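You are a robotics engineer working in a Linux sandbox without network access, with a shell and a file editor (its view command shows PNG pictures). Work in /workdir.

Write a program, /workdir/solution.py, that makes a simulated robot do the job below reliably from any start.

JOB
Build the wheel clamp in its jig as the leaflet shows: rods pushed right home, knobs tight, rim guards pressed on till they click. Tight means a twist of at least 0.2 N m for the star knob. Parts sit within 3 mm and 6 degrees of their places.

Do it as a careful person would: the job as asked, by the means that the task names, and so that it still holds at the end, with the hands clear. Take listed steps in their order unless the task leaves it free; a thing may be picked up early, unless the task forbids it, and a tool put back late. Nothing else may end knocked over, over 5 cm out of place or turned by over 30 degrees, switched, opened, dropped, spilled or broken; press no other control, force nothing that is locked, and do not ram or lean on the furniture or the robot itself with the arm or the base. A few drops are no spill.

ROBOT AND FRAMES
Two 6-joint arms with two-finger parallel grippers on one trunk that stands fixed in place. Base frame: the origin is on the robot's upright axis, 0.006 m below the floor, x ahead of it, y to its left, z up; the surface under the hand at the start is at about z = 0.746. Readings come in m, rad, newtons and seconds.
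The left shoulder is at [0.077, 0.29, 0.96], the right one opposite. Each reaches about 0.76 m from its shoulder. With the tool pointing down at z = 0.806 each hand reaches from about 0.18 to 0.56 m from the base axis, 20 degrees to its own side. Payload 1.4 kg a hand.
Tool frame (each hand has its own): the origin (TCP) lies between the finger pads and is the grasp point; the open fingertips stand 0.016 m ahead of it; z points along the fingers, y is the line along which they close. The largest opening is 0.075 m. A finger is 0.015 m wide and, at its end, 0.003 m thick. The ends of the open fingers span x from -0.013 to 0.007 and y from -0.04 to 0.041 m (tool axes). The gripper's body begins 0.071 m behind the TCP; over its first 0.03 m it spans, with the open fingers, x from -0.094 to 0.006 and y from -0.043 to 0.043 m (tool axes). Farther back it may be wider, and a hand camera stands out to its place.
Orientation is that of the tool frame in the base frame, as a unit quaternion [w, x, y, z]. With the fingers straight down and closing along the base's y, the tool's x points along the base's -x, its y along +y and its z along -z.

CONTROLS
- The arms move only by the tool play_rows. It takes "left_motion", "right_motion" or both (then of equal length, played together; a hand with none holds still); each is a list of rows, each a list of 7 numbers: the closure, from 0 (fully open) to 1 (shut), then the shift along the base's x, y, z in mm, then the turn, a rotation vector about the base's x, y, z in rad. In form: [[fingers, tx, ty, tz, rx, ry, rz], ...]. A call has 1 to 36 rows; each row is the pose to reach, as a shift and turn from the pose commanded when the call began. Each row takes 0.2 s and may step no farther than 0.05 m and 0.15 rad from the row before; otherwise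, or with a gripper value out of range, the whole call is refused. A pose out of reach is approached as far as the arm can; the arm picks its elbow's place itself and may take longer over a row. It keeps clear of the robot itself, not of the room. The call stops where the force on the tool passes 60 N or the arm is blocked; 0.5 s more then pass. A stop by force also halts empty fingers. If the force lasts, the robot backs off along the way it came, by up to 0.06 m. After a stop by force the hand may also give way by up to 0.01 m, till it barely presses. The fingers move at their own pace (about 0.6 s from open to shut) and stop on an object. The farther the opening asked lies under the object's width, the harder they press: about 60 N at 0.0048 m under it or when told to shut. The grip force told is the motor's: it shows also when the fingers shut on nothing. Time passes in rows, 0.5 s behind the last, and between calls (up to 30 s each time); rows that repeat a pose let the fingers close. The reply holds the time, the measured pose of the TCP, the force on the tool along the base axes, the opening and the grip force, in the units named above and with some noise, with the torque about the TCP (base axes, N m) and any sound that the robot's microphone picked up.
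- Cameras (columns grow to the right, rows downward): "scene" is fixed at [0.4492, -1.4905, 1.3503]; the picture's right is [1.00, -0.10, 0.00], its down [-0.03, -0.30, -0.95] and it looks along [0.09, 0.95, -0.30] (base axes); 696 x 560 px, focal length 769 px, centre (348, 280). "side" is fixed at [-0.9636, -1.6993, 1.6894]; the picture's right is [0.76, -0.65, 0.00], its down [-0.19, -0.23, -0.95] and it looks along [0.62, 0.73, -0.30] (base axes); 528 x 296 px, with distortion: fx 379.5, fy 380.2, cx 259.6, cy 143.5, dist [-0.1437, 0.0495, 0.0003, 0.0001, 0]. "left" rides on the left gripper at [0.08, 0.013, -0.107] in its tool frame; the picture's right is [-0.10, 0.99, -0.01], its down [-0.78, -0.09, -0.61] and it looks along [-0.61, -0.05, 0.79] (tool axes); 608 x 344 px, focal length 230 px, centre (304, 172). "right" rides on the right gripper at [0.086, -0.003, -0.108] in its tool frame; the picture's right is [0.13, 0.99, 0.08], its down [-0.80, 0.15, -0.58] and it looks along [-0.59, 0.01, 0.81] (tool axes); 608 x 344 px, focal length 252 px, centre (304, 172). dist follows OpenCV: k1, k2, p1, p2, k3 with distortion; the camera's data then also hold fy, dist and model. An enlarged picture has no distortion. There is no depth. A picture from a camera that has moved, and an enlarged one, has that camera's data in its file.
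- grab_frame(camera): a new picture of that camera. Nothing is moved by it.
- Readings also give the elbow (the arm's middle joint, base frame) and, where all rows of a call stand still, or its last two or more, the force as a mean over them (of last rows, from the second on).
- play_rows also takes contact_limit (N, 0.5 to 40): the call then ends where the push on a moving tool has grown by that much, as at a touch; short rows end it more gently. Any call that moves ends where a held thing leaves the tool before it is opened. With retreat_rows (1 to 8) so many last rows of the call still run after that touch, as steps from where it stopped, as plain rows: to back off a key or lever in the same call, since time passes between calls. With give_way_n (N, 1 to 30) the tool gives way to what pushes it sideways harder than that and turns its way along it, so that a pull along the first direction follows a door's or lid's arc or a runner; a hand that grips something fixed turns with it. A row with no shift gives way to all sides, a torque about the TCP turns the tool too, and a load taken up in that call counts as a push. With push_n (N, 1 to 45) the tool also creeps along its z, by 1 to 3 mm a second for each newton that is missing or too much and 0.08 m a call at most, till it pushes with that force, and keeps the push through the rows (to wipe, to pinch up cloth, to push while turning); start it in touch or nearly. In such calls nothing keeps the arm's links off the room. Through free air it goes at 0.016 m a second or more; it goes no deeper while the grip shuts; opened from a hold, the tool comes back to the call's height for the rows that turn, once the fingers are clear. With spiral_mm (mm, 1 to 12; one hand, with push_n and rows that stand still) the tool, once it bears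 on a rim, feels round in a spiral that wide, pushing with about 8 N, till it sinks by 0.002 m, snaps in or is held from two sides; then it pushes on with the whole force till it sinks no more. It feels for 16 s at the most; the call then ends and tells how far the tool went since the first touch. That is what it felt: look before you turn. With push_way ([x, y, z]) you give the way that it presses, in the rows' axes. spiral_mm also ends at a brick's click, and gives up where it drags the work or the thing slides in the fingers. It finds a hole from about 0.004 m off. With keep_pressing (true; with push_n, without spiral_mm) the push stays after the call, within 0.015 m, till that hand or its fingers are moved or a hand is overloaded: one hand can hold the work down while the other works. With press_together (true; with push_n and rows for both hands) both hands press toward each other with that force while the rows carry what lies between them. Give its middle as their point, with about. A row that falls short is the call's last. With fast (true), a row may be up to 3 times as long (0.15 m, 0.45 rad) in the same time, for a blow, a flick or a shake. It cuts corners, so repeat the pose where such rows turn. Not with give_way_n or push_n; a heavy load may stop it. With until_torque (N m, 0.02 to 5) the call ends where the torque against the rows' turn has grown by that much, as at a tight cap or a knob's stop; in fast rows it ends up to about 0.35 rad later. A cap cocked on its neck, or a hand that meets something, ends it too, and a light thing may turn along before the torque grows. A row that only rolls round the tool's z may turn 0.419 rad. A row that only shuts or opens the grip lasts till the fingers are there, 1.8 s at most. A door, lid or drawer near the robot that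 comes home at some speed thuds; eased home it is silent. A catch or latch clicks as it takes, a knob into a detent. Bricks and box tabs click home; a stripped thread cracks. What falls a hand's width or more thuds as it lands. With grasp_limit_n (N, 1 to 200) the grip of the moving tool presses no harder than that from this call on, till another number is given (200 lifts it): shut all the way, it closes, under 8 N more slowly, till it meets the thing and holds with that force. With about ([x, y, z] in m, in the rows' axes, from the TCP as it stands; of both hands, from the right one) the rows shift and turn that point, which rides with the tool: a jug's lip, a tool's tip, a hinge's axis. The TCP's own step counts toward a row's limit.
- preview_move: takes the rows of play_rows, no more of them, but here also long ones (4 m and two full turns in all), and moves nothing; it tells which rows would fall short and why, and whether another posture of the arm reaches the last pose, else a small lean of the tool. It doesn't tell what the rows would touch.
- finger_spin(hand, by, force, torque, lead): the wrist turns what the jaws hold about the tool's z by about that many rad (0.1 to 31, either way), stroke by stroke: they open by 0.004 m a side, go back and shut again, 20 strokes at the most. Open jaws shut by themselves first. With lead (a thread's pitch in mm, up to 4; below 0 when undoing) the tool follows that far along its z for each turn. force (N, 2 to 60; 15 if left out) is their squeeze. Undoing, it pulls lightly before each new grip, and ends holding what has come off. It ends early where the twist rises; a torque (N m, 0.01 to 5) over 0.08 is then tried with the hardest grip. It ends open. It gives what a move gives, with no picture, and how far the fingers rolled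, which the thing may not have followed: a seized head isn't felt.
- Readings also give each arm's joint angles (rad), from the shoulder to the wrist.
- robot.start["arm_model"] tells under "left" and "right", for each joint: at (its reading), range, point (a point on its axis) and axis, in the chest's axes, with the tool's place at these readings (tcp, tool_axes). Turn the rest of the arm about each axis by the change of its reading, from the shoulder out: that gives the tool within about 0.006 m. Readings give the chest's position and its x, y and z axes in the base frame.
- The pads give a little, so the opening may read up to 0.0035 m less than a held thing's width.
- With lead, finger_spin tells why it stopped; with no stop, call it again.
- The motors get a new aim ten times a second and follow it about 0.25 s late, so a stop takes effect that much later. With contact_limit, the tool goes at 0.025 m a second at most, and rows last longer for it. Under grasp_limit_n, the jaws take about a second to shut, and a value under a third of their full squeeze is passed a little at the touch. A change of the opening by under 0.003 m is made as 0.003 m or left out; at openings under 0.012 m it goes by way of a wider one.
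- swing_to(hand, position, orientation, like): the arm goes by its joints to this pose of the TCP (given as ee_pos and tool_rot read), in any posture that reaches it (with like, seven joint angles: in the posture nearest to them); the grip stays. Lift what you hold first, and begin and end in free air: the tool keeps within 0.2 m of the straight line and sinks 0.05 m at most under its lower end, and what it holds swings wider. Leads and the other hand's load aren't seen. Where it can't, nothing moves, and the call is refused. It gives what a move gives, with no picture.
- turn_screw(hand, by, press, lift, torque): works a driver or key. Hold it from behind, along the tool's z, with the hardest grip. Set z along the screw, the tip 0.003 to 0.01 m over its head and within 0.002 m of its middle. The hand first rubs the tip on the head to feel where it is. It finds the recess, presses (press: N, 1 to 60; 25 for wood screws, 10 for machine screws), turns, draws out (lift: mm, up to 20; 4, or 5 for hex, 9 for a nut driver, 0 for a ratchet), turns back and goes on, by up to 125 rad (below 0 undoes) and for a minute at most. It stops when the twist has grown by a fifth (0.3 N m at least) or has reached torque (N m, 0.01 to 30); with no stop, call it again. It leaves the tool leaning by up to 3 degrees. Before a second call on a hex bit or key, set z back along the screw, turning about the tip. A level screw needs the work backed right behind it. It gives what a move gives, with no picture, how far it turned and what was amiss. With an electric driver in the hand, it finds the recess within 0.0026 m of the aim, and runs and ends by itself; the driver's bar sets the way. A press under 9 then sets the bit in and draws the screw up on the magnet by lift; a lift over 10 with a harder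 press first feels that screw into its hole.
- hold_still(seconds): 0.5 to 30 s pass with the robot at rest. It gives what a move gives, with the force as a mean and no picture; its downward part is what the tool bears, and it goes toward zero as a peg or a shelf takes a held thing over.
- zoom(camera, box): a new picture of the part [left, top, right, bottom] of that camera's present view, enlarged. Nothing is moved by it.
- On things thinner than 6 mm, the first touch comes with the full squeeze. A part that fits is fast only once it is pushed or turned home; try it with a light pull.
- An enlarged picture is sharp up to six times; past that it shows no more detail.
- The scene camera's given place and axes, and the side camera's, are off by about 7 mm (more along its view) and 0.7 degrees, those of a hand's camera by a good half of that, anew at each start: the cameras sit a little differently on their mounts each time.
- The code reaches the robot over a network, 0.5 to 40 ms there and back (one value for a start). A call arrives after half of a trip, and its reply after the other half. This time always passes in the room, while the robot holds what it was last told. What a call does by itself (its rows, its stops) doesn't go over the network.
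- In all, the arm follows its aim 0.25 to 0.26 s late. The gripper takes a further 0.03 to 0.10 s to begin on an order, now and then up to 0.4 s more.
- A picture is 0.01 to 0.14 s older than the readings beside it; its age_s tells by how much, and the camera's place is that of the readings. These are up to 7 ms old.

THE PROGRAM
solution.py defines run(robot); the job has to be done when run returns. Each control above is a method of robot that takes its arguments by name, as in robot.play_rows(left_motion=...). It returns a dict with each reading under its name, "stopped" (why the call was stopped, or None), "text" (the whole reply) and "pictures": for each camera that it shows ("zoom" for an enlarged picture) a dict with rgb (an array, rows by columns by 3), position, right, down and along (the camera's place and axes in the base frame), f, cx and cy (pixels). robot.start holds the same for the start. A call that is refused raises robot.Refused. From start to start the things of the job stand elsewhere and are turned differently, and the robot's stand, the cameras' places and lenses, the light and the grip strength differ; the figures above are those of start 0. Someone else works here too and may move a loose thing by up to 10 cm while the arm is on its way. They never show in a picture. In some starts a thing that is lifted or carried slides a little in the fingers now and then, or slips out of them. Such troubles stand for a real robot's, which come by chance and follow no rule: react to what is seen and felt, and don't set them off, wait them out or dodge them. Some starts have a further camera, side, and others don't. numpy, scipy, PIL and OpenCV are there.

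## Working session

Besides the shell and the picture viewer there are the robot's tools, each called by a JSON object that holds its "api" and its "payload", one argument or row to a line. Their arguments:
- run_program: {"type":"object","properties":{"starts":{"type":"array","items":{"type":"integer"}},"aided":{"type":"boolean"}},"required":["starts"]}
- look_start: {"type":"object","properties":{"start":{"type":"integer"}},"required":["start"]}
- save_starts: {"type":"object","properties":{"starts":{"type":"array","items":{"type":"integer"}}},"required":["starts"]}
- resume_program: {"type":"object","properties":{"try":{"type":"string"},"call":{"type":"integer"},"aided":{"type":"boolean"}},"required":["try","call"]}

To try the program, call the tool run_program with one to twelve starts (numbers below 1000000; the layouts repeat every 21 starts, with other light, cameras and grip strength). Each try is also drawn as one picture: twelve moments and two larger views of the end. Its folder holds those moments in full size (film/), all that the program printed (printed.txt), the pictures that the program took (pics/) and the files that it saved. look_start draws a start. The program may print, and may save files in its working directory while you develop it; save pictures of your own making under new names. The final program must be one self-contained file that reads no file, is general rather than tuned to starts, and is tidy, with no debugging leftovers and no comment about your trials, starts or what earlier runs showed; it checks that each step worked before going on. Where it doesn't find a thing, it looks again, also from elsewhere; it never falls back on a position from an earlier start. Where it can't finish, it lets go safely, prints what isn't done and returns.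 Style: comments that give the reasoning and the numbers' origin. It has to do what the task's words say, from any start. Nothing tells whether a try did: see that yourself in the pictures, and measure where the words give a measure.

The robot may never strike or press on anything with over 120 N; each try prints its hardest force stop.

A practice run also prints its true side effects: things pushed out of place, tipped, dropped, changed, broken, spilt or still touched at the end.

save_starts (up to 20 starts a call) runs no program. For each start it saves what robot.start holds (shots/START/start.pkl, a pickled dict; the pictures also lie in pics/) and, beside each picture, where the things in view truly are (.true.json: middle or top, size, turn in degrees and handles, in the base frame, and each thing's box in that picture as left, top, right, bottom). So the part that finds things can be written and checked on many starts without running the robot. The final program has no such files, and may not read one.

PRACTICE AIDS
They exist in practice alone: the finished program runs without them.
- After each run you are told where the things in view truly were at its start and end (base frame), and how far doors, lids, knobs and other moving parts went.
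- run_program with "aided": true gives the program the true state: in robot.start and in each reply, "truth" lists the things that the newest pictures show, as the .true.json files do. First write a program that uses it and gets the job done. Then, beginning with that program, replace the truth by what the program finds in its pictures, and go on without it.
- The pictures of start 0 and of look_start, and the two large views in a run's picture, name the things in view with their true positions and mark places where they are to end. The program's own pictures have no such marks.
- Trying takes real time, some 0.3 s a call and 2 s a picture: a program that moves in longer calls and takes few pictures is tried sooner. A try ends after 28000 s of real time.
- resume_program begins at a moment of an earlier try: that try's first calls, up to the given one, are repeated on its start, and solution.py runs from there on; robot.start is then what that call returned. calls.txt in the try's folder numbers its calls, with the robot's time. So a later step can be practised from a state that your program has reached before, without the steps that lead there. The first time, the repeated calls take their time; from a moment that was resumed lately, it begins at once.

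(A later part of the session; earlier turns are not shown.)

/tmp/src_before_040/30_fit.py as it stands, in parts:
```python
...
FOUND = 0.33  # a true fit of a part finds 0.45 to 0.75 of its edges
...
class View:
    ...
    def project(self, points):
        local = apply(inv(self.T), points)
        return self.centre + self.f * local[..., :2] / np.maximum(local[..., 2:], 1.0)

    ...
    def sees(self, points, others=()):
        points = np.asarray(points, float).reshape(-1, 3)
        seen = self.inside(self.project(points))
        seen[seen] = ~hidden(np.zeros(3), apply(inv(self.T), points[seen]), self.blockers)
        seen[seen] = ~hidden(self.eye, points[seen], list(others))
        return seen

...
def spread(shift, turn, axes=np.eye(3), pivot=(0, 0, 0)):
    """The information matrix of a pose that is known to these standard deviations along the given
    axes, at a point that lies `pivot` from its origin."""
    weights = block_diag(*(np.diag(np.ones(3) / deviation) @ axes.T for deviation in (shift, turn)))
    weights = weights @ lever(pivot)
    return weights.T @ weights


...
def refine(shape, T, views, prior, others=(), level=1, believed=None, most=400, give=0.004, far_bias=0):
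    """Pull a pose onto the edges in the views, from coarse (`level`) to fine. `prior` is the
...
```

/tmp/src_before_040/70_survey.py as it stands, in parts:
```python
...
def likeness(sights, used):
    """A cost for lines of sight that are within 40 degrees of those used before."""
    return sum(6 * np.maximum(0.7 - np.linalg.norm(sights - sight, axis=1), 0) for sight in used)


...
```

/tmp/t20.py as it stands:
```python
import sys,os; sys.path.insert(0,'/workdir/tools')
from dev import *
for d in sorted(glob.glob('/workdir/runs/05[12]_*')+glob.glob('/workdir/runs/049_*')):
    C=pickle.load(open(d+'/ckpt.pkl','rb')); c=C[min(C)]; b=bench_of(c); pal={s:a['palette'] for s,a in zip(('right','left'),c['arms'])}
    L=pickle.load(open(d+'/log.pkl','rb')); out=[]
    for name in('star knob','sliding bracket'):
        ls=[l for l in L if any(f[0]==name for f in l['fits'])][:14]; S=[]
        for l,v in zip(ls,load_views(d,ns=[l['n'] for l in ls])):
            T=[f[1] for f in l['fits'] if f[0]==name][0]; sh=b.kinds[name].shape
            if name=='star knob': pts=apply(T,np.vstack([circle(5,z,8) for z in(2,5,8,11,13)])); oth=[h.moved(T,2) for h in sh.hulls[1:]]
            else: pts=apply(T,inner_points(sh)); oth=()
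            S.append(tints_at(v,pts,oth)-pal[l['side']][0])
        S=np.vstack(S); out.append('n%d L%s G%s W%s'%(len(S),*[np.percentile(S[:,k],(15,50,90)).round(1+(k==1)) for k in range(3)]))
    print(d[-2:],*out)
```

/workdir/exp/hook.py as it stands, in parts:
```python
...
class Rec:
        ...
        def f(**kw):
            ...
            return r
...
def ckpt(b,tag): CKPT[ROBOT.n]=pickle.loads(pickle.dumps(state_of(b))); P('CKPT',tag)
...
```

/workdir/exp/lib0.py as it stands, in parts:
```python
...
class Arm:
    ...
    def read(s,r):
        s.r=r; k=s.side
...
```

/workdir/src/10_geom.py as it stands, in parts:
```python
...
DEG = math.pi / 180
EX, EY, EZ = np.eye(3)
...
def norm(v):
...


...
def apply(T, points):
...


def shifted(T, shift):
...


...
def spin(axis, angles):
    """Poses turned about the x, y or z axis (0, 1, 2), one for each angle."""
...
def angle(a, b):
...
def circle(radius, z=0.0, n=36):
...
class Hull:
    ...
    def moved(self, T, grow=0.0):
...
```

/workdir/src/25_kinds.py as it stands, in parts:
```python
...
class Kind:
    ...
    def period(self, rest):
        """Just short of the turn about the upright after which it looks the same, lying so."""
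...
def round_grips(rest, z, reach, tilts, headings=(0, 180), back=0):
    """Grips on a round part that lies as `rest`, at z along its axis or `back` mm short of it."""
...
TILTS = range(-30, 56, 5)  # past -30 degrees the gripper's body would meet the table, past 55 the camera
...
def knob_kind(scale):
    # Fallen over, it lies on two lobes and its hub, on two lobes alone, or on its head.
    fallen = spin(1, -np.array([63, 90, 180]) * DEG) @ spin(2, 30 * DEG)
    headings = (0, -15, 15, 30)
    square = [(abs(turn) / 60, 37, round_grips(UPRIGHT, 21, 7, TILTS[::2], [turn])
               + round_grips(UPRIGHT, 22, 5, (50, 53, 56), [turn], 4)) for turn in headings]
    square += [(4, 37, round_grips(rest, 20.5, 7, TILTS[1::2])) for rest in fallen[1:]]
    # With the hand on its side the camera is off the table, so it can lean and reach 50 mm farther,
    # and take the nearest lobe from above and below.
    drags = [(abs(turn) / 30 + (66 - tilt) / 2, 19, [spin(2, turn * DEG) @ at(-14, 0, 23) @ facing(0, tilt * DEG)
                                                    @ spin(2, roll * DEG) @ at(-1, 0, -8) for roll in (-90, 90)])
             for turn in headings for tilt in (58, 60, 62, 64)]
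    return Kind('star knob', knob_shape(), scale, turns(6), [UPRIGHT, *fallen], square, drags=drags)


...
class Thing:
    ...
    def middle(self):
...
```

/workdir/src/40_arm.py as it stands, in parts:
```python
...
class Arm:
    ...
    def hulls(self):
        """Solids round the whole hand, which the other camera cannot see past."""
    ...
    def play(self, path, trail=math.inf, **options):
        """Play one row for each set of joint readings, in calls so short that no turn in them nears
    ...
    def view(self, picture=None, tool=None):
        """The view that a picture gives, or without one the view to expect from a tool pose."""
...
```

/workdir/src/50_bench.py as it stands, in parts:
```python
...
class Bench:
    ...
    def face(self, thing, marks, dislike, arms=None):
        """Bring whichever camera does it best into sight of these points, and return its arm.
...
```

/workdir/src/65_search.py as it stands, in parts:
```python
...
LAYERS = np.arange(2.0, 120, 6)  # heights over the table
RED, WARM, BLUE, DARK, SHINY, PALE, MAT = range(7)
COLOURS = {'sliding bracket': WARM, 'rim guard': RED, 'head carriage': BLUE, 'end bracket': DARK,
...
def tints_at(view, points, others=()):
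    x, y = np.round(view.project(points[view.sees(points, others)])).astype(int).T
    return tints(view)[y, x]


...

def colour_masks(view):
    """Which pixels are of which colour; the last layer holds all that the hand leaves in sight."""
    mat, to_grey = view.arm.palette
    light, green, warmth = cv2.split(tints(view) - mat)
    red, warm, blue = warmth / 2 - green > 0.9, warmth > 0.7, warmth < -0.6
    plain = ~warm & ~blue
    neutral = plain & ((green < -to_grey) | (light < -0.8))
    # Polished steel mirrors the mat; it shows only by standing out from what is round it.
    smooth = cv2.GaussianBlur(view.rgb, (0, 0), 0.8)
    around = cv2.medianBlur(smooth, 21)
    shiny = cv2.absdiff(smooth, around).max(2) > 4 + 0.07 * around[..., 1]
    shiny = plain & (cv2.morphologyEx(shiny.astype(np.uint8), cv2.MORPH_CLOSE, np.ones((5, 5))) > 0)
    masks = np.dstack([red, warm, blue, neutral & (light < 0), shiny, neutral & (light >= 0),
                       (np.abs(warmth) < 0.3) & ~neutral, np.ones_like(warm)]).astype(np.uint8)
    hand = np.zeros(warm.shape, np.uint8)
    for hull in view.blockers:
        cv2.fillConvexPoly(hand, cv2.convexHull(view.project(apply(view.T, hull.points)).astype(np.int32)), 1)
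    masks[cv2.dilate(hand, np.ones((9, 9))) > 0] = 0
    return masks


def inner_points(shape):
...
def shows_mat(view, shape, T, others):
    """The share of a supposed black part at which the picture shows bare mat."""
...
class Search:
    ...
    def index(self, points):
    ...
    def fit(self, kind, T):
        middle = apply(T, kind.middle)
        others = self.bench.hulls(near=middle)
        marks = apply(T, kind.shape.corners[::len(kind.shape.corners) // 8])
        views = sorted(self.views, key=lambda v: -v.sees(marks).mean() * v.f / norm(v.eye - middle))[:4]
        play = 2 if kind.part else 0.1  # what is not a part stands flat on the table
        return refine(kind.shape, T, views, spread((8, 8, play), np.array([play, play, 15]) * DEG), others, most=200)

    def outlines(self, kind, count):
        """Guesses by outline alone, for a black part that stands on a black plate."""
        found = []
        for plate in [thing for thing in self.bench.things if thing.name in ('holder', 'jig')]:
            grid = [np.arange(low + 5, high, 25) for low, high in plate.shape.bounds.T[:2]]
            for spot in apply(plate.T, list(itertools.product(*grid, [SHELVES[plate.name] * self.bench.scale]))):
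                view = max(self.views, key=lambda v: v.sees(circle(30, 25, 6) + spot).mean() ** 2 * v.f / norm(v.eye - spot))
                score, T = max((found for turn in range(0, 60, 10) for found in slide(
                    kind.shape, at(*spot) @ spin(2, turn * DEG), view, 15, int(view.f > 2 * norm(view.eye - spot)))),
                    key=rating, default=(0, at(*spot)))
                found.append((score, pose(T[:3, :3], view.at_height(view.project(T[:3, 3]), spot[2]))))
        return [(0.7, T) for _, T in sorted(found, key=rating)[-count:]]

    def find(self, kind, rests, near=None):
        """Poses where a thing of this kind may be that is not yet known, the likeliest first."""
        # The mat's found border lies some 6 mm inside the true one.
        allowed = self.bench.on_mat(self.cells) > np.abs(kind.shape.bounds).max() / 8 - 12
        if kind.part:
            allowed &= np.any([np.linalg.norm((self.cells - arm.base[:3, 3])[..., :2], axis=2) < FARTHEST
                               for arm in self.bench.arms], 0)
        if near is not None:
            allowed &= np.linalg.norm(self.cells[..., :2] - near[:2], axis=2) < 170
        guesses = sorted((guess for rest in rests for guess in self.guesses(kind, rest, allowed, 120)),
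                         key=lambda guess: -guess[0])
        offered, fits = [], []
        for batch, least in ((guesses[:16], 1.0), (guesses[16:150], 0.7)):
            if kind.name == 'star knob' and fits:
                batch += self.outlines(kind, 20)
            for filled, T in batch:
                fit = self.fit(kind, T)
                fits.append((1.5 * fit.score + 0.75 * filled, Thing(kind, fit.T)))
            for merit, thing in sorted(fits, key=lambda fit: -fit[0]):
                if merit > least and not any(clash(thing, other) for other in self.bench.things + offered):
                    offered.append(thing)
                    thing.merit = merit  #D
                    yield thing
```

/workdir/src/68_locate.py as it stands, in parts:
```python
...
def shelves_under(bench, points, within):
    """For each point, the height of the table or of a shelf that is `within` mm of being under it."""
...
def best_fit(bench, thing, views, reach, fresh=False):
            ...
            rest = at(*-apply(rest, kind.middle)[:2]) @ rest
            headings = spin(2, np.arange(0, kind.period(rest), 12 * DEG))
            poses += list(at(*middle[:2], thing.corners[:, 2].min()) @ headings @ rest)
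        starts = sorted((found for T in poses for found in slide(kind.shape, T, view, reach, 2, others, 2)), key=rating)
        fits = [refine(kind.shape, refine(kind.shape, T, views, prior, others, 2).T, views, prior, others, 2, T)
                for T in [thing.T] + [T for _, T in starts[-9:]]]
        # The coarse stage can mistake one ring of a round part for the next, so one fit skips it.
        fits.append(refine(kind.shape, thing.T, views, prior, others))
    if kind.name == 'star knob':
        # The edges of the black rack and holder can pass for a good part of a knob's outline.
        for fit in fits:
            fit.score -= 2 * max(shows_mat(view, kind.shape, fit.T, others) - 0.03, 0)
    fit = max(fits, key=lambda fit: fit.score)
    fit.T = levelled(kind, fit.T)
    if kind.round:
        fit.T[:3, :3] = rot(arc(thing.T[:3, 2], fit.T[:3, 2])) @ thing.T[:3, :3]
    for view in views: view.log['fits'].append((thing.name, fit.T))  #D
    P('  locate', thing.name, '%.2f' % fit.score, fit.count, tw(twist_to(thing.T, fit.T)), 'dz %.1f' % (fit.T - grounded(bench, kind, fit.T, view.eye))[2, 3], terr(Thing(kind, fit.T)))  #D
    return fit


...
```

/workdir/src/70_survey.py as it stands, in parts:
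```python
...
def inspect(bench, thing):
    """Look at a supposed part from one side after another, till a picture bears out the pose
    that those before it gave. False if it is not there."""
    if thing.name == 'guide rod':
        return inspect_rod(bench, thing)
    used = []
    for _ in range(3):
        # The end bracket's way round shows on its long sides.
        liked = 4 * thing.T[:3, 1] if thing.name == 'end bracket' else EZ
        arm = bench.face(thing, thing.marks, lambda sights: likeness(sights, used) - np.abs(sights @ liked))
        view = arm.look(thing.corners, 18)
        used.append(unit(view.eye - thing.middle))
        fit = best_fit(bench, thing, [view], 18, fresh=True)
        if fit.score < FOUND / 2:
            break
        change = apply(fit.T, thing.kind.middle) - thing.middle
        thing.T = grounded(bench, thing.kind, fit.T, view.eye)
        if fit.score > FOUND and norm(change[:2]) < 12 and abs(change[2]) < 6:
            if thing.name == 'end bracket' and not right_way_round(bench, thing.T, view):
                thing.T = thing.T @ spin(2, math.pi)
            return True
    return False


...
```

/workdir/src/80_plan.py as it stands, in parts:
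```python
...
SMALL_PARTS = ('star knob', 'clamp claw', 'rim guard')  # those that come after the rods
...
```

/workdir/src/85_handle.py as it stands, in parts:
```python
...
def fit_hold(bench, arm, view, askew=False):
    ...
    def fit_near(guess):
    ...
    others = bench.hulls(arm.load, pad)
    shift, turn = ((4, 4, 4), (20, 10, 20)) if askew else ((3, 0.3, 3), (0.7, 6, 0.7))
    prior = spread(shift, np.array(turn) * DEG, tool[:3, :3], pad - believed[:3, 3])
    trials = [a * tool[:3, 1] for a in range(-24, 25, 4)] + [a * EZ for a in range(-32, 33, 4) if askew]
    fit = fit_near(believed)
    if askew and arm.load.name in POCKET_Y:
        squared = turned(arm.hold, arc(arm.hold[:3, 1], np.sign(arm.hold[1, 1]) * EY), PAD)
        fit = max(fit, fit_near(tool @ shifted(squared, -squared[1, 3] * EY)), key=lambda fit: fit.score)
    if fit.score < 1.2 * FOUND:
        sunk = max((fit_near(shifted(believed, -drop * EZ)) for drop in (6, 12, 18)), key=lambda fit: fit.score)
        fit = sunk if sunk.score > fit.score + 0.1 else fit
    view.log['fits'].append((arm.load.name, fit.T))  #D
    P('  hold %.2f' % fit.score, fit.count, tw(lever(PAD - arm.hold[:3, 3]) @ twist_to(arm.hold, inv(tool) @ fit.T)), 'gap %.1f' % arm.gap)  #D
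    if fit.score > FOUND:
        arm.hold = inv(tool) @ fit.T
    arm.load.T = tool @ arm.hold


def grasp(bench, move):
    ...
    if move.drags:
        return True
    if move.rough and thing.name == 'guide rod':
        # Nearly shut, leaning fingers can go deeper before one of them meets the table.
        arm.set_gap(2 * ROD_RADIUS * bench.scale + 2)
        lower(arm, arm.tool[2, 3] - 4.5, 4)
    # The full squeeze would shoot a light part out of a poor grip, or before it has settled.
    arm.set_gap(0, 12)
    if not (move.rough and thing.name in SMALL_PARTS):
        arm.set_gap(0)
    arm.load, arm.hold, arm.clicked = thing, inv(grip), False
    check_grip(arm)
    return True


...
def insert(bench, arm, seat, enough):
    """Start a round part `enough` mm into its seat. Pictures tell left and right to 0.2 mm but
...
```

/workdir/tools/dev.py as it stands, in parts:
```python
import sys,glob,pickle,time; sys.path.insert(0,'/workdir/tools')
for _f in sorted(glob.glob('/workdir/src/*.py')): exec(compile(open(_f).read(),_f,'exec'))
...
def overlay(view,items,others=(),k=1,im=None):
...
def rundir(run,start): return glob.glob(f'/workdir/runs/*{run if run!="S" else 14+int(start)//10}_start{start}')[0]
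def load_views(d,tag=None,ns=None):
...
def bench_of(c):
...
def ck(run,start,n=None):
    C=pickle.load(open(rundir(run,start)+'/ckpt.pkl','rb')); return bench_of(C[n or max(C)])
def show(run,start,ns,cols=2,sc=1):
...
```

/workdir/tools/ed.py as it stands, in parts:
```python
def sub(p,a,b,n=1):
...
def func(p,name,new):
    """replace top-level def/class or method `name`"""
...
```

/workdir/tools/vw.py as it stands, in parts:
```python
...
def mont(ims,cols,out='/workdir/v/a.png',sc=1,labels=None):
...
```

```bash
cd /workdir && sed -i "s/for f in l\['fits'\])\]\[:14\]/for f in l['fits'])][:40:3]/; s/S=np.vstack(S); out/S=np.vstack(S+[np.zeros((1,3))]); out/" /tmp/t20.py && OMP_NUM_THREADS=1 python3 /tmp/t20.py 2>&1 | tail -22 | sed 's/  */ /g'
```

```text
20 n1 L[0. 0. 0.] G[0. 0. 0.] W[0. 0. 0.] n1139 L[-1.5 -0.9 -0.3] G[-0.43 -0.35 -0.23] W[-0. 0.6 1.3]
43 n144 L[-0.9 -0.8 -0.6] G[0.04 0.18 0.28] W[1.1 1.2 1.4] n1000 L[-0.9 -0.7 -0.1] G[-0.44 -0.4 -0. ] W[0.1 0.8 1.3]
44 n151 L[-1. -0.9 -0.7] G[-0.15 0.02 0.18] W[0.9 1. 1.3] n1129 L[-0.9 -0.5 -0.1] G[-0.35 -0.28 0.03] W[0.1 0.9 1.2]
48 n190 L[-0.7 -0.6 -0.5] G[0.24 0.33 0.57] W[1.2 1.6 1.7] n1184 L[-0.6 -0.2 0.3] G[-0.34 -0.2 -0.1 ] W[-0. 0.9 1.8]
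52 n1 L[0. 0. 0.] G[0. 0. 0.] W[0. 0. 0.] n1114 L[-1.2 -0.3 0. ] G[-0.24 -0.19 -0.01] W[-0. 1. 1.8]
55 n1 L[0. 0. 0.] G[0. 0. 0.] W[0. 0. 0.] n1075 L[-1.2 -0.2 0.1] G[-0.18 -0.11 0.23] W[0.1 1.4 2.2]
42 n143 L[-0.9 -0.7 -0.5] G[0.31 0.42 0.52] W[1.3 1.5 1.9] n1051 L[-0.6 -0.2 0.3] G[-0.2 -0.13 0. ] W[0.1 1. 1.5]
45 n104 L[-0.9 -0.7 -0.5] G[0.24 0.45 0.54] W[1.1 1.6 1.8] n1074 L[-1.1 -0.4 0. ] G[-0.42 -0.32 -0.18] W[0.1 1.1 1.5]
46 n12 L[-0.9 -0.7 -0.7] G[-0.08 -0.05 -0. ] W[0.7 0.8 0.9] n1146 L[-0.8 -0.4 0.1] G[-0.28 -0.23 -0.14] W[0.1 0.7 1.3]
47 n43 L[-0.7 -0.5 -0.4] G[0.13 0.24 0.4 ] W[0.9 1.4 2.1] n1070 L[-0.5 -0.2 0.2] G[-0.15 -0.06 0.2 ] W[0.1 1.3 1.7]
49 n1 L[0. 0. 0.] G[0. 0. 0.] W[0. 0. 0.] n1091 L[-1.1 -0.4 -0.1] G[-0.16 -0.06 0.11] W[0.1 1.3 1.9]
50 n32 L[-0.9 -0.8 -0.7] G[0.14 0.22 0.25] W[1. 1.1 1.1] n1115 L[-0.9 -0.4 0. ] G[-0.23 -0.16 0.01] W[0. 1.1 1.6]
51 n97 L[-0.8 -0.7 -0.6] G[0.01 0.09 0.3 ] W[1.1 1.3 1.5] n1111 L[-0.8 -0.4 0.1] G[-0.21 -0.16 -0.03] W[0.1 0.9 1.4]
53 n25 L[-1. -0.9 -0.8] G[-0.12 -0.04 0.23] W[0.8 1.2 1.6] n1232 L[-0.8 -0.4 0. ] G[-0.25 -0.16 -0.05] W[0.1 1.1 1.8]
54 n43 L[-0.8 -0.7 -0.7] G[0.23 0.28 0.34] W[0.9 0.9 1. ] n1006 L[-1.2 -0.4 0. ] G[-0.15 -0.1 -0.01] W[-0. 1.3 1.6]
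56 n1 L[0. 0. 0.] G[0. 0. 0.] W[0. 0. 0.] n1068 L[-1.3 -0.3 0.1] G[-0.3 -0.23 -0.15] W[0.1 0.7 1.3]
57 n24 L[-0.8 -0.6 -0.4] G[-0.04 0.04 0.36] W[1.2 1.4 2. ] n1174 L[-0.7 -0.3 0.2] G[-0.29 -0.23 -0.11] W[0. 1. 1.6]
58 n149 L[-1.1 -0.7 -0.4] G[-0.38 -0.18 0.49] W[-0.1 0.9 1.5] n716 L[-1. -0.4 0.1] G[-0.34 -0.3 -0.15] W[0.1 0.9 1.3]
59 n8 L[-0.5 -0.5 -0.3] G[-0.08 0.44 0.46] W[0.1 1.2 1.2] n1008 L[-1.2 -0.5 -0.1] G[-0.19 -0.06 0.29] W[-0. 1.2 2.1]
60 n281 L[-1.5 -0.9 -0.5] G[-0.21 -0.18 -0.11] W[-0.2 -0.1 0. ] n518 L[-0.6 -0.3 0.2] G[-0.42 -0.33 -0.17] W[0. 1. 1.2]
61 n39 L[-0.7 -0.6 -0.5] G[0.46 0.5 0.53] W[1.5 1.6 1.6] n1181 L[-1.3 -0.4 0. ] G[-0.17 0. 0.34] W[0.1 1.7 2.5]
70 n8 L[-1.3 -1.3 -0.7] G[0. 0.08 0.12] W[0.1 0.2 0.5] n1207 L[-1.3 -0.8 -0.2] G[-0.21 -0.02 0.23] W[0. 1.9 2.4]
```

```bash
cd /workdir && python3 - <<'EOF'
s=open('/tmp/t20.py').read()
a=s.index("        S=np.vstack(S+"); b=s.index("    print(d")
s=s[:a]+"        S=np.vstack(S); S=S[S[:,2]>.55]; out.append('%s'%(np.percentile(S[:,2]/2-S[:,1],(10,50,90)).round(2) if len(S) else '-'))\n"+s[b:]
s=s.replace("[:40:3]","[:(60 if name=='star knob' else 12)]").replace("print(d[-2:],*out)","print(d[-2:],*out,end=' | ')")
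open('/tmp/t20.py','w').write(s)
EOF
OMP_NUM_THREADS=1 python3 /tmp/t20.py 2>&1 | tail -22 | sed 's/  */ /g'
```

```text
20 - [0.73 0.95 1.02] | 43 [0.28 0.43 0.65] [0.78 0.92 0.98] | 44 [0.31 0.44 0.77] [0.66 0.81 0.92] | 48 [0.24 0.37 0.54] [0.79 0.98 1.04] | 52 - [0.77 0.92 0.97] | 55 - [0.7 0.81 0.87] | 42 [0.2 0.34 0.55] [0.53 0.75 0.79] | 45 [0.23 0.3 0.53] [0.77 1.04 1.12] | 46 [0.4 0.43 0.48] [0.57 0.75 0.82] | 47 [0.26 0.36 0.96] [0.57 0.72 0.76] | 49 [1.13 1.13 1.13] [0.72 0.79 0.87] | 50 [0.28 0.31 0.41] [0.73 0.8 0.87] | 51 [0.34 0.5 0.74] [0.53 0.64 0.72] | 53 [0.32 0.51 1.03] [0.67 0.9 0.95] | 54 [0.14 0.19 0.3 ] [0.72 0.83 0.89] | 56 - [0.56 0.79 0.93] | 57 [0.32 0.58 0.78] [0.76 0.9 0.96] | 58 [0.21 0.31 0.92] [0.71 0.95 0.99] | 59 [0.15 0.17 0.27] [0.6 0.74 0.79] | 60 [0.39 0.89 0.96] [0.86 0.94 1.05] | 61 [0.26 0.29 0.35] [0.78 0.86 0.98] | 70 [0.36 0.37 0.38] [0.86 0.96 0.99] | 
```

```bash
cd /workdir && cat > /tmp/e7.py <<'EOF'
import sys; sys.path.insert(0,'/workdir/tools')
from ed import *
sub('65_',"RED, WARM, BLUE, DARK, SHINY, PALE, MAT = range(7)","RED, WARM, BLUE, DARK, SHINY, PALE, BRASS, MAT = range(8)")
sub('65_',"def colour_masks(view):",'''def brassy(green, warmth):
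    """Brass is about as warm as the orange parts, but only half as red."""
    return (warmth > 0.5) & (warmth / 2 - green < 0.65)


def colour_masks(view):''')
sub('65_',"""neutral & (light >= 0),
                       (np.abs""","""neutral & (light >= 0), brassy(green, warmth),
                       (np.abs""")
func('65_','shows_mat','''def off_colour(view, shape, T, others):
    """What to take off the score of a supposed knob, since the edges of the black fixtures can pass
    for much of its outline: no bare mat may show in it, and what is in sight of its hub is brass."""
    (mat, to_grey), (hub, *head) = view.arm.palette, (hull.moved(T, 1.5) for hull in shape.hulls)
    light, green, warmth = (tints_at(view, apply(T, inner_points(shape)), others) - mat).T
    bare = ((green > -to_grey) & (light > -0.5) & (warmth < 0.35)).sum() / max(len(light), 1)
    _, green, warmth = (tints_at(view, np.linspace(*np.split(hub.points[::3], 2), 5)
                                 * 0.7 + 0.3 * hub.centre, others + head) - mat).T
    return 2 * max(bare - 0.03, 0) + 0.6 * max((~brassy(green, warmth)).sum() / (len(green) + 3) - 0.4, 0)
''')
sub('65_',"""    x, y = np.round(view.project(points[view.sees(points, others)])).astype(int).T
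""","""    x, y = np.round(view.project(points.reshape(-1, 3)[view.sees(points, others)])).astype(int).T
""")
sub('68_',"""        # The edges of the black rack and holder can pass for a good part of a knob's outline.
        for fit in fits:
            fit.score -= 2 * max(shows_mat(view, kind.shape, fit.T, others) - 0.03, 0)
""","""        for fit in fits:
            fit.score -= off_colour(view, kind.shape, fit.T, others)
""")
sub('65_',"""        return refine(kind.shape, T, views, spread((8, 8, play), np.array([play, play, 15]) * DEG), others, most=200)
""","""        fit = refine(kind.shape, T, views, spread((8, 8, play), np.array([play, play, 15]) * DEG), others, most=200)
        if kind.name == 'star knob':
            fit.score -= np.median([off_colour(view, kind.shape, fit.T, others) for view in views])
        return fit
""")
sub('65_',"    def outlines(self, kind, count):",'''    def hubs(self, kind, rests, allowed):
        """Guesses for a fallen knob from its brass hub, which shows even on a black plate."""
        brass = allowed * np.max([cv2.blur(layer[..., BRASS], (3, 3)) for layer in self.shares[LAYERS < 45]], 0)
        found = []
        for _ in range(3):
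            i, j = np.unravel_index(brass.argmax(), brass.shape)
            for rest in rests if brass[i, j] > 0.3 else ():
                for lying in spin(2, np.arange(0, kind.period(rest), 20 * DEG)) @ rest:
                    T = shifted(lying, self.cells[i, j] - apply(lying, kind.shape.hulls[0].centre) * [1, 1, 0])
                    rise = shelves_under(self.bench, apply(T, [kind.middle]), 1)[0] - self.bench.table
                    found.append((0.4 + brass[i, j], shifted(T, rise * EZ)))
            cv2.circle(brass, (int(j), int(i)), 8, 0, -1)
        return found

    def outlines(self, kind, count):''')
sub('65_',"""            if kind.name == 'star knob' and fits:
                batch += self.outlines(kind, 20)
""","""            if kind.name == 'star knob':
                batch += self.outlines(kind, 20) if least < 1 else self.hubs(kind, rests[1:], allowed)
""")
EOF
python3 /tmp/e7.py; grep -n "shows_mat" src/*.py tools/*.py; cat > /tmp/t21.py <<'EOF'
import sys,os,time; sys.path.insert(0,'/workdir/tools')
from dev import *
ims=[]
for st,n,ns,true in((58,508,range(509,517),(421,-58)),(60,477,range(480,487),(341,-131)),(60,954,range(955,963),(341,-131)),(58,1300,range(1301,1385),(421,-58)),(60,1136,range(1137,1215),(341,-131))):
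    d=rundir('052',st); c=pickle.load(open(d+'/ckpt.pkl','rb'))[n]; b=bench_of(c)
    for a,x in zip(b.arms,c['arms']): a.palette=x['palette']
    b.things=[t for t in b.things if t.name!='star knob' or t.seat or t.middle[0]>600]
    V=[v for v in load_views(d,ns=ns) if not v.log['fits']]
    for v in V: v.arm=b.arms[v.arm=='left']
    t0=time.time(); k=b.kinds['star knob']; F=list(itertools.islice(Search(b,V).find(k,k.rests,np.array(true)+20 if len(V)<5 else None),4))
    print(st,len(V),'%.0fs'%(time.time()-t0),[(t.middle.round().tolist(),round(angle(t.T[:3,2],EZ)/DEG),round(float(t.merit),2)) for t in F])
EOF
OMP_NUM_THREADS=1 python3 /tmp/t21.py
```

```text
58 3 7s [([417.0, -58.0, 743.0], 179, 1.73), ([427.0, -66.0, 744.0], 64, 1.13), ([342.0, -128.0, 745.0], 99, 0.78)]
60 3 7s [([339.0, -135.0, 758.0], 89, 1.48), ([335.0, -123.0, 764.0], 88, 1.19), ([451.0, 102.0, 755.0], 2, 1.08), ([471.0, 254.0, 756.0], 1, 0.95)]
60 3 3s [([336.0, -136.0, 758.0], 90, 1.68), ([337.0, -107.0, 749.0], 92, 1.11), ([331.0, -119.0, 754.0], 61, 1.1), ([341.0, -120.0, 761.0], 88, 1.05)]
58 32 12s [([416.0, -57.0, 743.0], 180, 1.7), ([690.0, -805.0, 747.0], 62, 1.08), ([718.0, -794.0, 751.0], 87, 1.01), ([597.0, 60.0, 751.0], 1, 1.18)]
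60 32 7s [([336.0, -135.0, 759.0], 89, 1.61), ([343.0, -122.0, 759.0], 61, 1.18), ([333.0, -117.0, 762.0], 90, 1.15), ([746.0, -510.0, 751.0], 89, 1.12)]
```

```bash
cd /workdir && cat > /tmp/t22.py <<'EOF'
import sys,os,time; sys.path.insert(0,'/workdir/tools')
from dev import *
for d in sorted(glob.glob('/workdir/runs/05[12]_*')+glob.glob('/workdir/runs/049_*')):
    C=pickle.load(open(d+'/ckpt.pkl','rb')); n=min(C); c=C[n]; b=bench_of(c)
    for a,x in zip(b.arms,c['arms']): a.palette=x['palette']
    K=[t for t in b.things if t.name=='star knob']; k=b.kinds['star knob']
    A=load_views(d,ns=range(50,n+1))
    for v in A: v.arm=b.arms[v.arm=='left']
    V=[v for v in A if not v.log['fits'] and v.f<300][-26:]
    pen=[round(off_colour(v,k.shape,f[1],b.hulls(min(K,key=lambda t:norm(t.T[:3,3]-f[1][:3,3])),f[1][:3,3])),2) for v in A for f in v.log['fits'] if f[0]=='star knob']
    b.things=[t for t in b.things if t not in K]; out=[]
    for t in itertools.islice(Search(b,V).find(k,k.rests[:1]),4):
        m=min(K,key=lambda o:norm(o.middle-t.middle)); ok=norm(m.middle-t.middle)<14; out.append('%s%.2f'%('+' if ok else 'x',t.merit))
        if ok: b.things.append(m)
        if all(o in b.things for o in K): break
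    print(d[-2:],*out,'pen',*pen,end=' | ',flush=True)
EOF
OMP_NUM_THREADS=1 python3 /tmp/t22.py
```

```text
20 +1.44 +1.35 pen 0.0 0.0 | 43 +1.24 +1.10 pen 0.0 0.0 | 44 +1.15 +1.06 pen 0.0 0.0 | 48 +1.26 +1.06 pen 0.0 0.0 | 52 +1.25 +1.21 pen 0.0 0.0 | 55 +1.38 +1.25 pen 0.0 0.0 | 42 +1.34 +1.19 pen 0.0 0.0 | 45 +1.46 +1.03 pen 0.0 0.0 | 46 +1.18 +1.22 pen 0.0 0.0 | 47 +1.36 +1.24 pen 0.0 0.0 | 49 +1.32 +1.32 pen 0.0 0.0 | 50 +1.20 +1.03 pen 0.0 0.0 | 51 +1.50 +1.32 pen 0.0 0.0 | 53 +1.25 +1.20 pen 0.0 0.0 | 54 +1.32 +1.03 pen 0.0 0.0 | 56 +1.56 +1.17 pen 0.0 0.0 | 57 +1.38 +1.19 pen 0.0 0.0 | 58 +1.48 +1.20 pen 0.0 0.0 | 59 +1.37 +1.29 pen 0.0 0.0 | 60 +1.32 +1.08 pen 0.0 0.0 | 61 +1.42 +1.25 pen 0.0 0.0 | 70 +1.50 +1.43 pen 0.0 0.0 | 
```

```bash
cd /workdir && cat > /tmp/e8.py <<'EOF'
import sys; sys.path.insert(0,'/workdir/tools')
from ed import *
s=open('/workdir/src/65_search.py').read()
a=s.index('def brassy'); b=s.index('def colour_masks'); open('/workdir/src/65_search.py','w').write(s[:a]+s[b:])
sub('65_',"brassy(green, warmth),\n","brass,\n")
sub('65_',"    plain = ~warm & ~blue\n","    brass = (warmth > 0.5) & (warmth / 2 - green < 0.65)  # as warm as orange, but half as red\n    plain = ~warm & ~blue\n")
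sub('65_',"""    _, green, warmth = (tints_at(view, np.linspace(*np.split(hub.points[::3], 2), 5)
                                 * 0.7 + 0.3 * hub.centre, others + head) - mat).T
    return 2 * max(bare - 0.03, 0) + 0.6 * max((~brassy(green, warmth)).sum() / (len(green) + 3) - 0.4, 0)
""","""    core = 0.7 * np.vstack(np.linspace(*np.split(hub.points[::3], 2), 5)) + 0.3 * hub.centre
    warmth = (tints_at(view, core, others + head) - mat)[:, 2]
    return 2 * max(bare - 0.03, 0) + max((warmth < 0.3).sum() / (len(warmth) + 3) - 0.4, 0)
""")
sub('65_',"points.reshape(-1, 3)[view.sees","points[view.sees")
sub('70_',"""        # The end bracket's way round shows on its long sides.
        liked = 4 * thing.T[:3, 1] if thing.name == 'end bracket' else EZ
        arm = bench.face(thing, thing.marks, lambda sights: likeness(sights, used) - np.abs(sights @ liked))
""","""        arm = bench.face(thing, thing.marks, dislike)
""")
sub('70_','''    that those before it gave. False if it is not there."""
''','''    that those before it gave. False if it is not there."""
    def dislike(sights):
        # The end bracket's way round shows on its long sides, and a knob's head must not hide its hub.
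        liked = 4 * thing.T[:3, 1] if thing.name == 'end bracket' else EZ
        covered = (thing.name == 'star knob') * np.maximum(sights @ thing.T[:3, 2] - 0.6, 0)
        return likeness(sights, used) - np.abs(sights @ liked) + 12 * covered

''')
EOF
python3 /tmp/e8.py; grep -n "^FOUND" src/*.py; cat > /tmp/t23.py <<'EOF'
import sys,os,time; sys.path.insert(0,'/workdir/tools')
from dev import *
N=0;M=0;ims=[];lab=[]
for d in sorted(glob.glob('/workdir/runs/05[12]_*')+glob.glob('/workdir/runs/04[59]_*')):
    if d[-2:] in('58','60'): continue
    C=pickle.load(open(d+'/ckpt.pkl','rb')); c=C[min(C)]; b=bench_of(c); k=b.kinds['star knob']
    for a,x in zip(b.arms,c['arms']): a.palette=x['palette']
    txt=open(d+'/printed.txt').read(); sc={int(n):float(s) for n,s in re.findall(r'\[(\d+) \d+s\]\s+locate star knob (\S+)',txt)}
    for v in load_views(d,ns=[n for n in sc if sc[n]>.33]):
        v.arm=b.arms[v.arm=='left']; T=v.log['fits'][0][1]; hub,*head=(h.moved(T,1.5) for h in k.shape.hulls)
        oth=[h.moved(t.T) for t in b.things if not t.kind.part for h in t.shape.hulls]
        core = 0.7 * np.vstack(np.linspace(*np.split(hub.points[::3], 2), 5)) + 0.3 * hub.centre
        n=v.sees(core,oth+head).sum(); p=off_colour(v,k.shape,T,oth); N+=1; M+=n>4
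        if p>.05: print(d[-2:],v.n,n,round(p,2),sc[v.n],end=' | '); ims.append(cv2.resize(overlay(v,[(k.shape,T)]),(304,172))); lab.append(d[-2:]+' %d'%v.n)
print(N,M)
if ims: mont(ims[:12],4,labels=lab)
EOF
OMP_NUM_THREADS=1 python3 /tmp/t23.py;  OMP_NUM_THREADS=1 python3 /tmp/t21.py | cut -c1-90
```

```text
src/30_fit.py:9:FOUND = 0.33  # a true fit of a part finds 0.45 to 0.75 of its edges
27 661 28 0.12 0.56 | 27 665 28 0.5 0.78 | 29 640 0 0.11 0.59 | 49 486 0 0.16 0.64 | 49 490 0 0.23 0.66 | 49 492 1 0.09 0.69 | 50 645 0 0.11 0.6 | 50 649 2 0.45 0.48 | 59 139 7 0.29 0.45 | 59 143 15 0.47 0.6 | 282 117
58 3 7s [([417.0, -58.0, 743.0], 179, 1.73), ([427.0, -66.0, 744.0], 64, 1.14), ([342.0, -
60 3 7s [([339.0, -135.0, 758.0], 89, 1.48), ([335.0, -123.0, 764.0], 88, 1.19), ([451.0, 
60 3 3s [([336.0, -136.0, 758.0], 90, 1.68), ([337.0, -107.0, 749.0], 92, 1.11), ([331.0, 
58 32 7s [([416.0, -57.0, 743.0], 180, 1.7), ([690.0, -805.0, 747.0], 62, 1.08), ([679.0, 
60 32 7s [([336.0, -135.0, 759.0], 89, 1.61), ([343.0, -122.0, 759.0], 61, 1.18), ([333.0,
```

View /workdir/v/a.png

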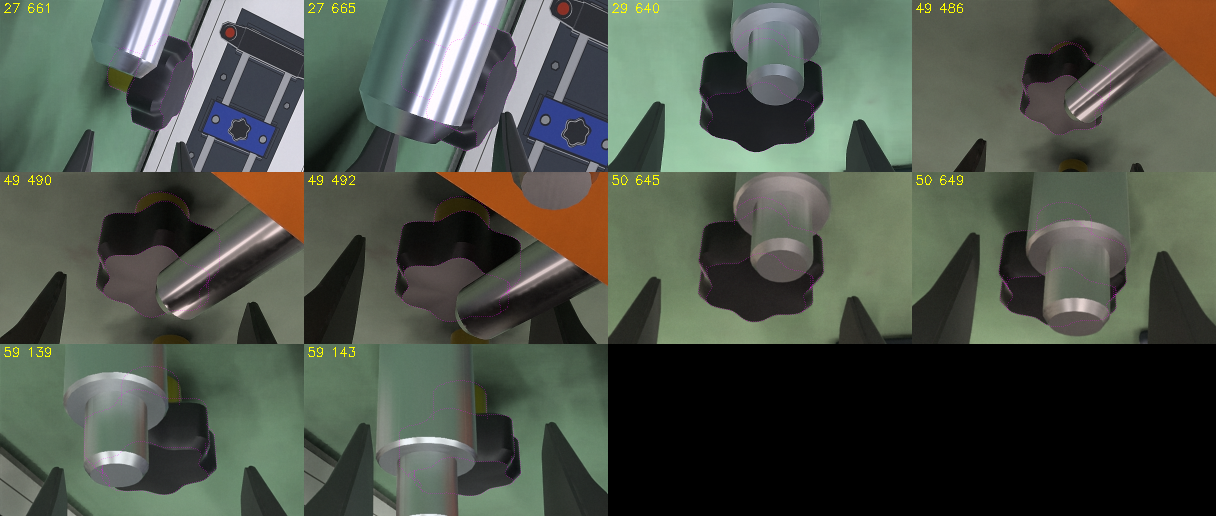

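```bash
cd /workdir; cat exp/res.py | cut -c1-200; sed -i 's/^COUNT *=.*/COUNT=2; EARLY=False/' exp/res.py; tail -2 exp/res.py; python3 tools/build.py exp/hook.py exp/res.py 052:58:508 052:60:477
```

```text
@dev_run
def run(robot):
    b=restore(robot); b.unseen=0
    try: free_hands(b)
    except Trouble as e: P('TROUBLE',e)
    if EARLY and not b.seats[0].done: return persist(10,fetch_early,b,[])
    for seat in [s for s in b.seats if not s.done][:COUNT]: persist(3,build_in,b,seat)
COUNT=1; EARLY=0
    for seat in [s for s in b.seats if not s.done][:COUNT]: persist(3,build_in,b,seat)
COUNT=2; EARLY=False
3141 lines
```

{"api": "resume_program", "payload": {
  "try": "052_start58",
  "call": 508
}}

```text
start 58: the program ran to its end; ended at 1599 s after 442 calls; force stops 0; side effects: none; picture: runs/053_start58/film.png
truly, at the start (base frame, m): end bracket middle [0.69, 0.275, 0.745], turned 115.0 degrees; head carriage middle [0.402, 0.263, 0.752], turned 16.0 degrees; sliding bracket middle [0.569, 0.173, 0.752], turned 78.0 degrees; guide rod middle [0.3, 0.027, 0.737], turned 173.0 degrees; guide rod middle [0.403, -0.033, 0.737], turned 172.0 degrees; clamp claw middle [0.488, -0.415, 0.761], turned -168.0 degrees; clamp claw middle [0.539, -0.499, 0.761], turned 163.0 degrees; clamp claw middle [0.357, -0.265, 0.761], turned 153.0 degrees; clamp claw middle [0.33, -0.219, 0.761], turned -89.0 degrees; star knob middle [0.758, -0.387, 0.745], turned -74.0 degrees; star knob middle [0.472, -0.457, 0.745], turned -20.0 degrees; rim guard middle [0.289, -0.288, 0.739], turned -136.0 degrees; rim guard middle [0.322, -0.394, 0.747], turned -75.0 degrees; rim guard middle [0.323, -0.346, 0.749], turned -86.0 degrees; rim guard middle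 [0.279, -0.588, 0.739], turned 175.0 degrees
truly, at the end (base frame, m): end bracket middle [0.525, 0.065, 0.777], turned -94.0 degrees; head carriage middle [0.516, -0.057, 0.784], turned 86.0 degrees; sliding bracket middle [0.507, -0.178, 0.784], turned 86.0 degrees; guide rod middle [0.477, -0.075, 0.776], turned 176.0 degrees; guide rod middle [0.551, -0.08, 0.776], turned -4.0 degrees; clamp claw middle [0.394, -0.092, 0.761], turned -171.0 degrees; clamp claw middle [0.438, 0.186, 0.761], turned -170.0 degrees; clamp claw middle [0.357, -0.265, 0.761], turned 153.0 degrees; clamp claw middle [0.33, -0.219, 0.761], turned -89.0 degrees; star knob middle [0.516, -0.057, 0.806], turned 145.0 degrees; star knob middle [0.507, -0.178, 0.806], turned 140.0 degrees; rim guard middle [0.289, -0.288, 0.739], turned -136.0 degrees; rim guard middle [0.375, 0.129, 0.741], turned -66.0 degrees; rim guard middle [0.279, -0.588, 0.739], turned 175.0 degrees; leaflet middle [0.791, -0.105, 0.863], turned -92.0 degrees
```

{"api": "resume_program", "payload": {
  "try": "052_start60",
  "call": 477
}}

```text
start 60: the program ran to its end; ended at 1595 s after 525 calls; force stops 0; side effects: wc knob0 on the floor; picture: runs/054_start60/film.png
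truly, at the start (base frame, m): end bracket middle [0.443, 0.393, 0.75], turned 95.0 degrees; head carriage middle [0.513, 0.478, 0.757], turned -76.0 degrees; sliding bracket middle [0.346, 0.637, 0.757], turned -108.0 degrees; guide rod middle [0.315, 0.187, 0.755], turned -174.0 degrees; guide rod middle [0.363, 0.192, 0.755], turned -174.0 degrees; clamp claw middle [0.566, -0.223, 0.766], turned 54.0 degrees; clamp claw middle [0.593, -0.023, 0.766], turned 107.0 degrees; clamp claw middle [0.494, -0.163, 0.766], turned 26.0 degrees; clamp claw middle [0.705, -0.102, 0.766], turned 38.0 degrees; star knob middle [0.361, -0.121, 0.757], turned -49.0 degrees; star knob middle [0.62, -0.131, 0.749], turned 8.0 degrees; rim guard middle [0.395, 0.004, 0.744], turned 102.0 degrees; rim guard middle [0.631, 0.106, 0.746], turned -106.0 degrees; rim guard middle [0.319, -0.197, 0.744], turned 128.0 degrees; rim guard middle [0.35, -0.238, 0.751], turned -41.0 degrees
truly, at the end (base frame, m): end bracket middle [0.491, 0.337, 0.783], turned -84.0 degrees; head carriage middle [0.504, 0.211, 0.789], turned -85.0 degrees; sliding bracket middle [0.517, 0.088, 0.789], turned -84.0 degrees; guide rod middle [0.545, 0.194, 0.782], turned 6.0 degrees; guide rod middle [0.468, 0.186, 0.782], turned -174.0 degrees; clamp claw middle [0.425, -0.335, 0.766], turned -173.0 degrees; clamp claw middle [0.326, -0.001, 0.766], turned 178.0 degrees; clamp claw middle [0.424, -0.402, 0.766], turned 33.0 degrees; clamp claw middle [0.705, -0.102, 0.766], turned 38.0 degrees; star knob middle [0.759, -0.625, 0.01], turned 79.0 degrees; star knob middle [0.504, 0.211, 0.813], turned -76.0 degrees; rim guard middle [0.395, 0.004, 0.744], turned 102.0 degrees; rim guard middle [0.357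, -0.032, 0.746], turned -96.0 degrees; rim guard middle [0.319, -0.197, 0.744], turned 128.0 degrees; rim guard middle [0.35, -0.238, 0.751], turned -41.0 degrees; chrome polish tin middle [0.957, -0.376, 0.763], turned -34.0 degrees
```

```bash
cd /workdir && for d in runs/053_* runs/054_*; do echo $d; grep -E "\] move|TROUBLE|CKPT s|\] end" $d/printed.txt | cut -c1-120; done; grep -E "rod short|\] push|shove" runs/052_start70/printed.txt | cut -c1-120
```

```text
runs/053_start58
[10 833s] move star knob [ 750. -394.  743.] right 13.0 53 45 to [ 510. -290.  729.]
[35 867s] move star knob [ 510. -288.  743.] right 3.7 10 10 to star knob of the head carriage
[213 1179s] CKPT star knob of the head carriage
[213 1179s] move star knob [417. -58. 743.] left 31.4 5 5 to [420. 260. 757.]
[235 1234s] move star knob [421. 262. 743.] left 20.6 45 37 to [429. 326. 745.]
[255 1278s] move star knob [429. 340. 745.] left 9.9 37 45 to [400. -20. 729.]
[278 1316s] move star knob [403. -23. 743.] right 3.4 0 0 to star knob of the sliding bracket
[442 1599s] CKPT star knob of the sliding bracket
[442 1599s] end; cpu 53
runs/054_start60
[11 762s] move star knob [ 619. -139.  748.] right 8.0 30 30 to [470. -30. 733.]
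[36 791s] move star knob [476. -26. 748.] left 3.9 10 10 to star knob of the head carriage
[205 1073s] CKPT star knob of the head carriage
[205 1073s] move star knob [ 337. -135.  758.] right 14.0 45 37 to [480. -30. 733.]
[215 1094s] TROUBLE the right arm did not get there (stopped in row 7 (right hand): the held thing left the tool; the co
[377 1360s] TROUBLE a star knob was not found
[525 1595s] TROUBLE a star knob was not found
[525 1595s] end; cpu 69
[388 591s] shove right 2.6 [ 0.26  0.52 -0.81] [-0.23  0.85  0.47] <<run_path>.Thing object at 0x7f7d31d022a0>
[412 628s] shove right 2.6 [ 0.26  0.52 -0.81] [-0.23  0.85  0.47] None
[427 659s] push [ 2.36 -2.44 -2.47 -0.64 -0.3  -0.62] [  0.8 -18.4   3.8]
[432 668s] rod short 1.7 seen 1.8 score 0.57 1
[506 793s] shove right 2.4 [ 0.12  0.51 -0.85] [-0.14  0.86  0.49] None
[521 820s] push [ 1.5  -2.38 -1.65 -0.53 -0.34 -0.53] [  3.3 -15.9  -0.1]
[526 828s] rod short 0.6 seen 1.8 score 0.55 1
```

```bash
cd /workdir && tools/lg 054 60 205 216 "" 150 | cut -c1-130 | tail -9; python3 - <<'EOF'
import pickle,numpy as np
np.set_printoptions(suppress=True,precision=1)
for p in pickle.load(open('/workdir/runs/054_start60/play.pkl','rb')):
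    if 209<=p['n']<=216: print(p['n'],p['reading'][:3,3],p['force'],round(p['gap'],1))
print([l['n'] for l in pickle.load(open(f'/workdir/runs/054_start60/log.pkl','rb')) if 205<l['n']<=226])
EOF
tools/show 054 60 $(seq -s, 206 224) 3 0.6
```

```text
[205] seated 0.60 [-0.06 -0.01 0.93 -0.4 0.57 38.69] None
[205] CKPT star knob of the head carriage
[205] move star knob [337. -135. 758.] right 14.0 45 37 to [480. -30. 733.]
[208] locate star knob 0.47 276 [1.52 0.8 -0.58 0. 0. -0.09] dz -0.6 None
[210] locate star knob 0.47 279 [-0.15 -0.07 -0.17 -0. -0. -0.24] dz -0.8 None
[212] locate star knob 0.50 281 [0. 0.21 0.13 0. 0. 0.06] dz -0.6 None
 #215 play_rows ['stopped in row 7 (right hand): the held thing left the tool; the commanded pose is now the measured one']
[215] TROUBLE the right arm did not get there (stopped in row 7 (right hand): the held thing left the tool; the commanded pose is 
 #216 play_rows ['heard: thud, thud']
209 [ 337.4 -140.   787.9] [ 0.2 -0.9  2. ] 52.6
211 [ 338.  -139.7  773.1] [-0.6 -1.3  1.3] 52.6
213 [ 337.9 -139.3  772.7] [-0.1  0.  -0.1] 35.6
214 [ 337.9 -139.3  772.7] [ 0.1 -0.4  0.2] 35.4
215 [ 338.  -138.4  810. ] [ 0.3  0.3 -1.7] 0.0
216 [ 337.9 -138.6  838.5] [-0.1  1.  -0.8] 0.0
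[208, 210, 212, 217, 221, 223, 225]
```

View /workdir/v/a.png

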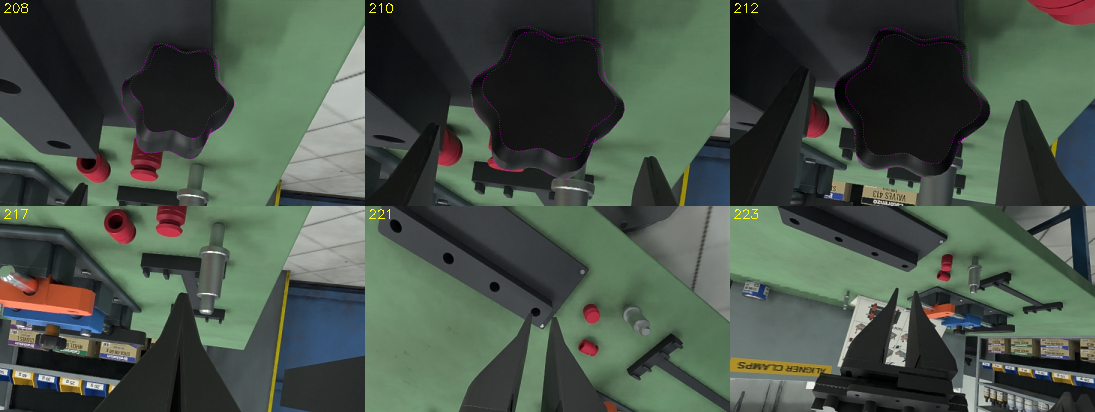

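```bash
cd /workdir && cat > /tmp/e9.py <<'EOF'
import sys; sys.path.insert(0,'/workdir/tools')
from ed import *
sub('25_',"""    square += [(4, 37, round_grips(rest, 20.5, 7, TILTS[1::2])) for rest in fallen[1:]]
""","""    # On its side it may roll off the two lobes that are gripped, so the fingers reach past the lower ones.
    square += [(4, 37, round_grips(rest, 20.5, reach, TILTS[1::2])) for rest, reach in zip(fallen[1:], (13, 7))]
""")
sub('85_',"""    if not (move.rough and thing.name in SMALL_PARTS):
""","""    if not (move.rough and thing.name in SMALL_PARTS or thing.name == 'star knob' and abs(thing.T[2, 2]) < 0.9):
""")
sub('85_',"""    if fit.score < 1.2 * FOUND:
        sunk""","""    if arm.load.name == 'star knob' and fit.score < 1.5 * FOUND:
        fit = max(fit, fit_near(believed @ spin(2, 30 * DEG)), key=lambda fit: fit.score)
    if fit.score < 1.2 * FOUND:
        sunk""")
EOF
python3 /tmp/e9.py; sed -i 's/^COUNT *=.*/COUNT=1; EARLY=False/' exp/res.py; python3 tools/build.py exp/hook.py exp/res.py 054:60:205; head -3 runs/054_start60/calls.txt | cut -c1-100; wc -l runs/054_start60/calls.txt
```

```text
3144 lines
1 2.7 s play_rows
2 2.7 s zoom
3 7.7 s play_rows
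1002 runs/054_start60/calls.txt
```

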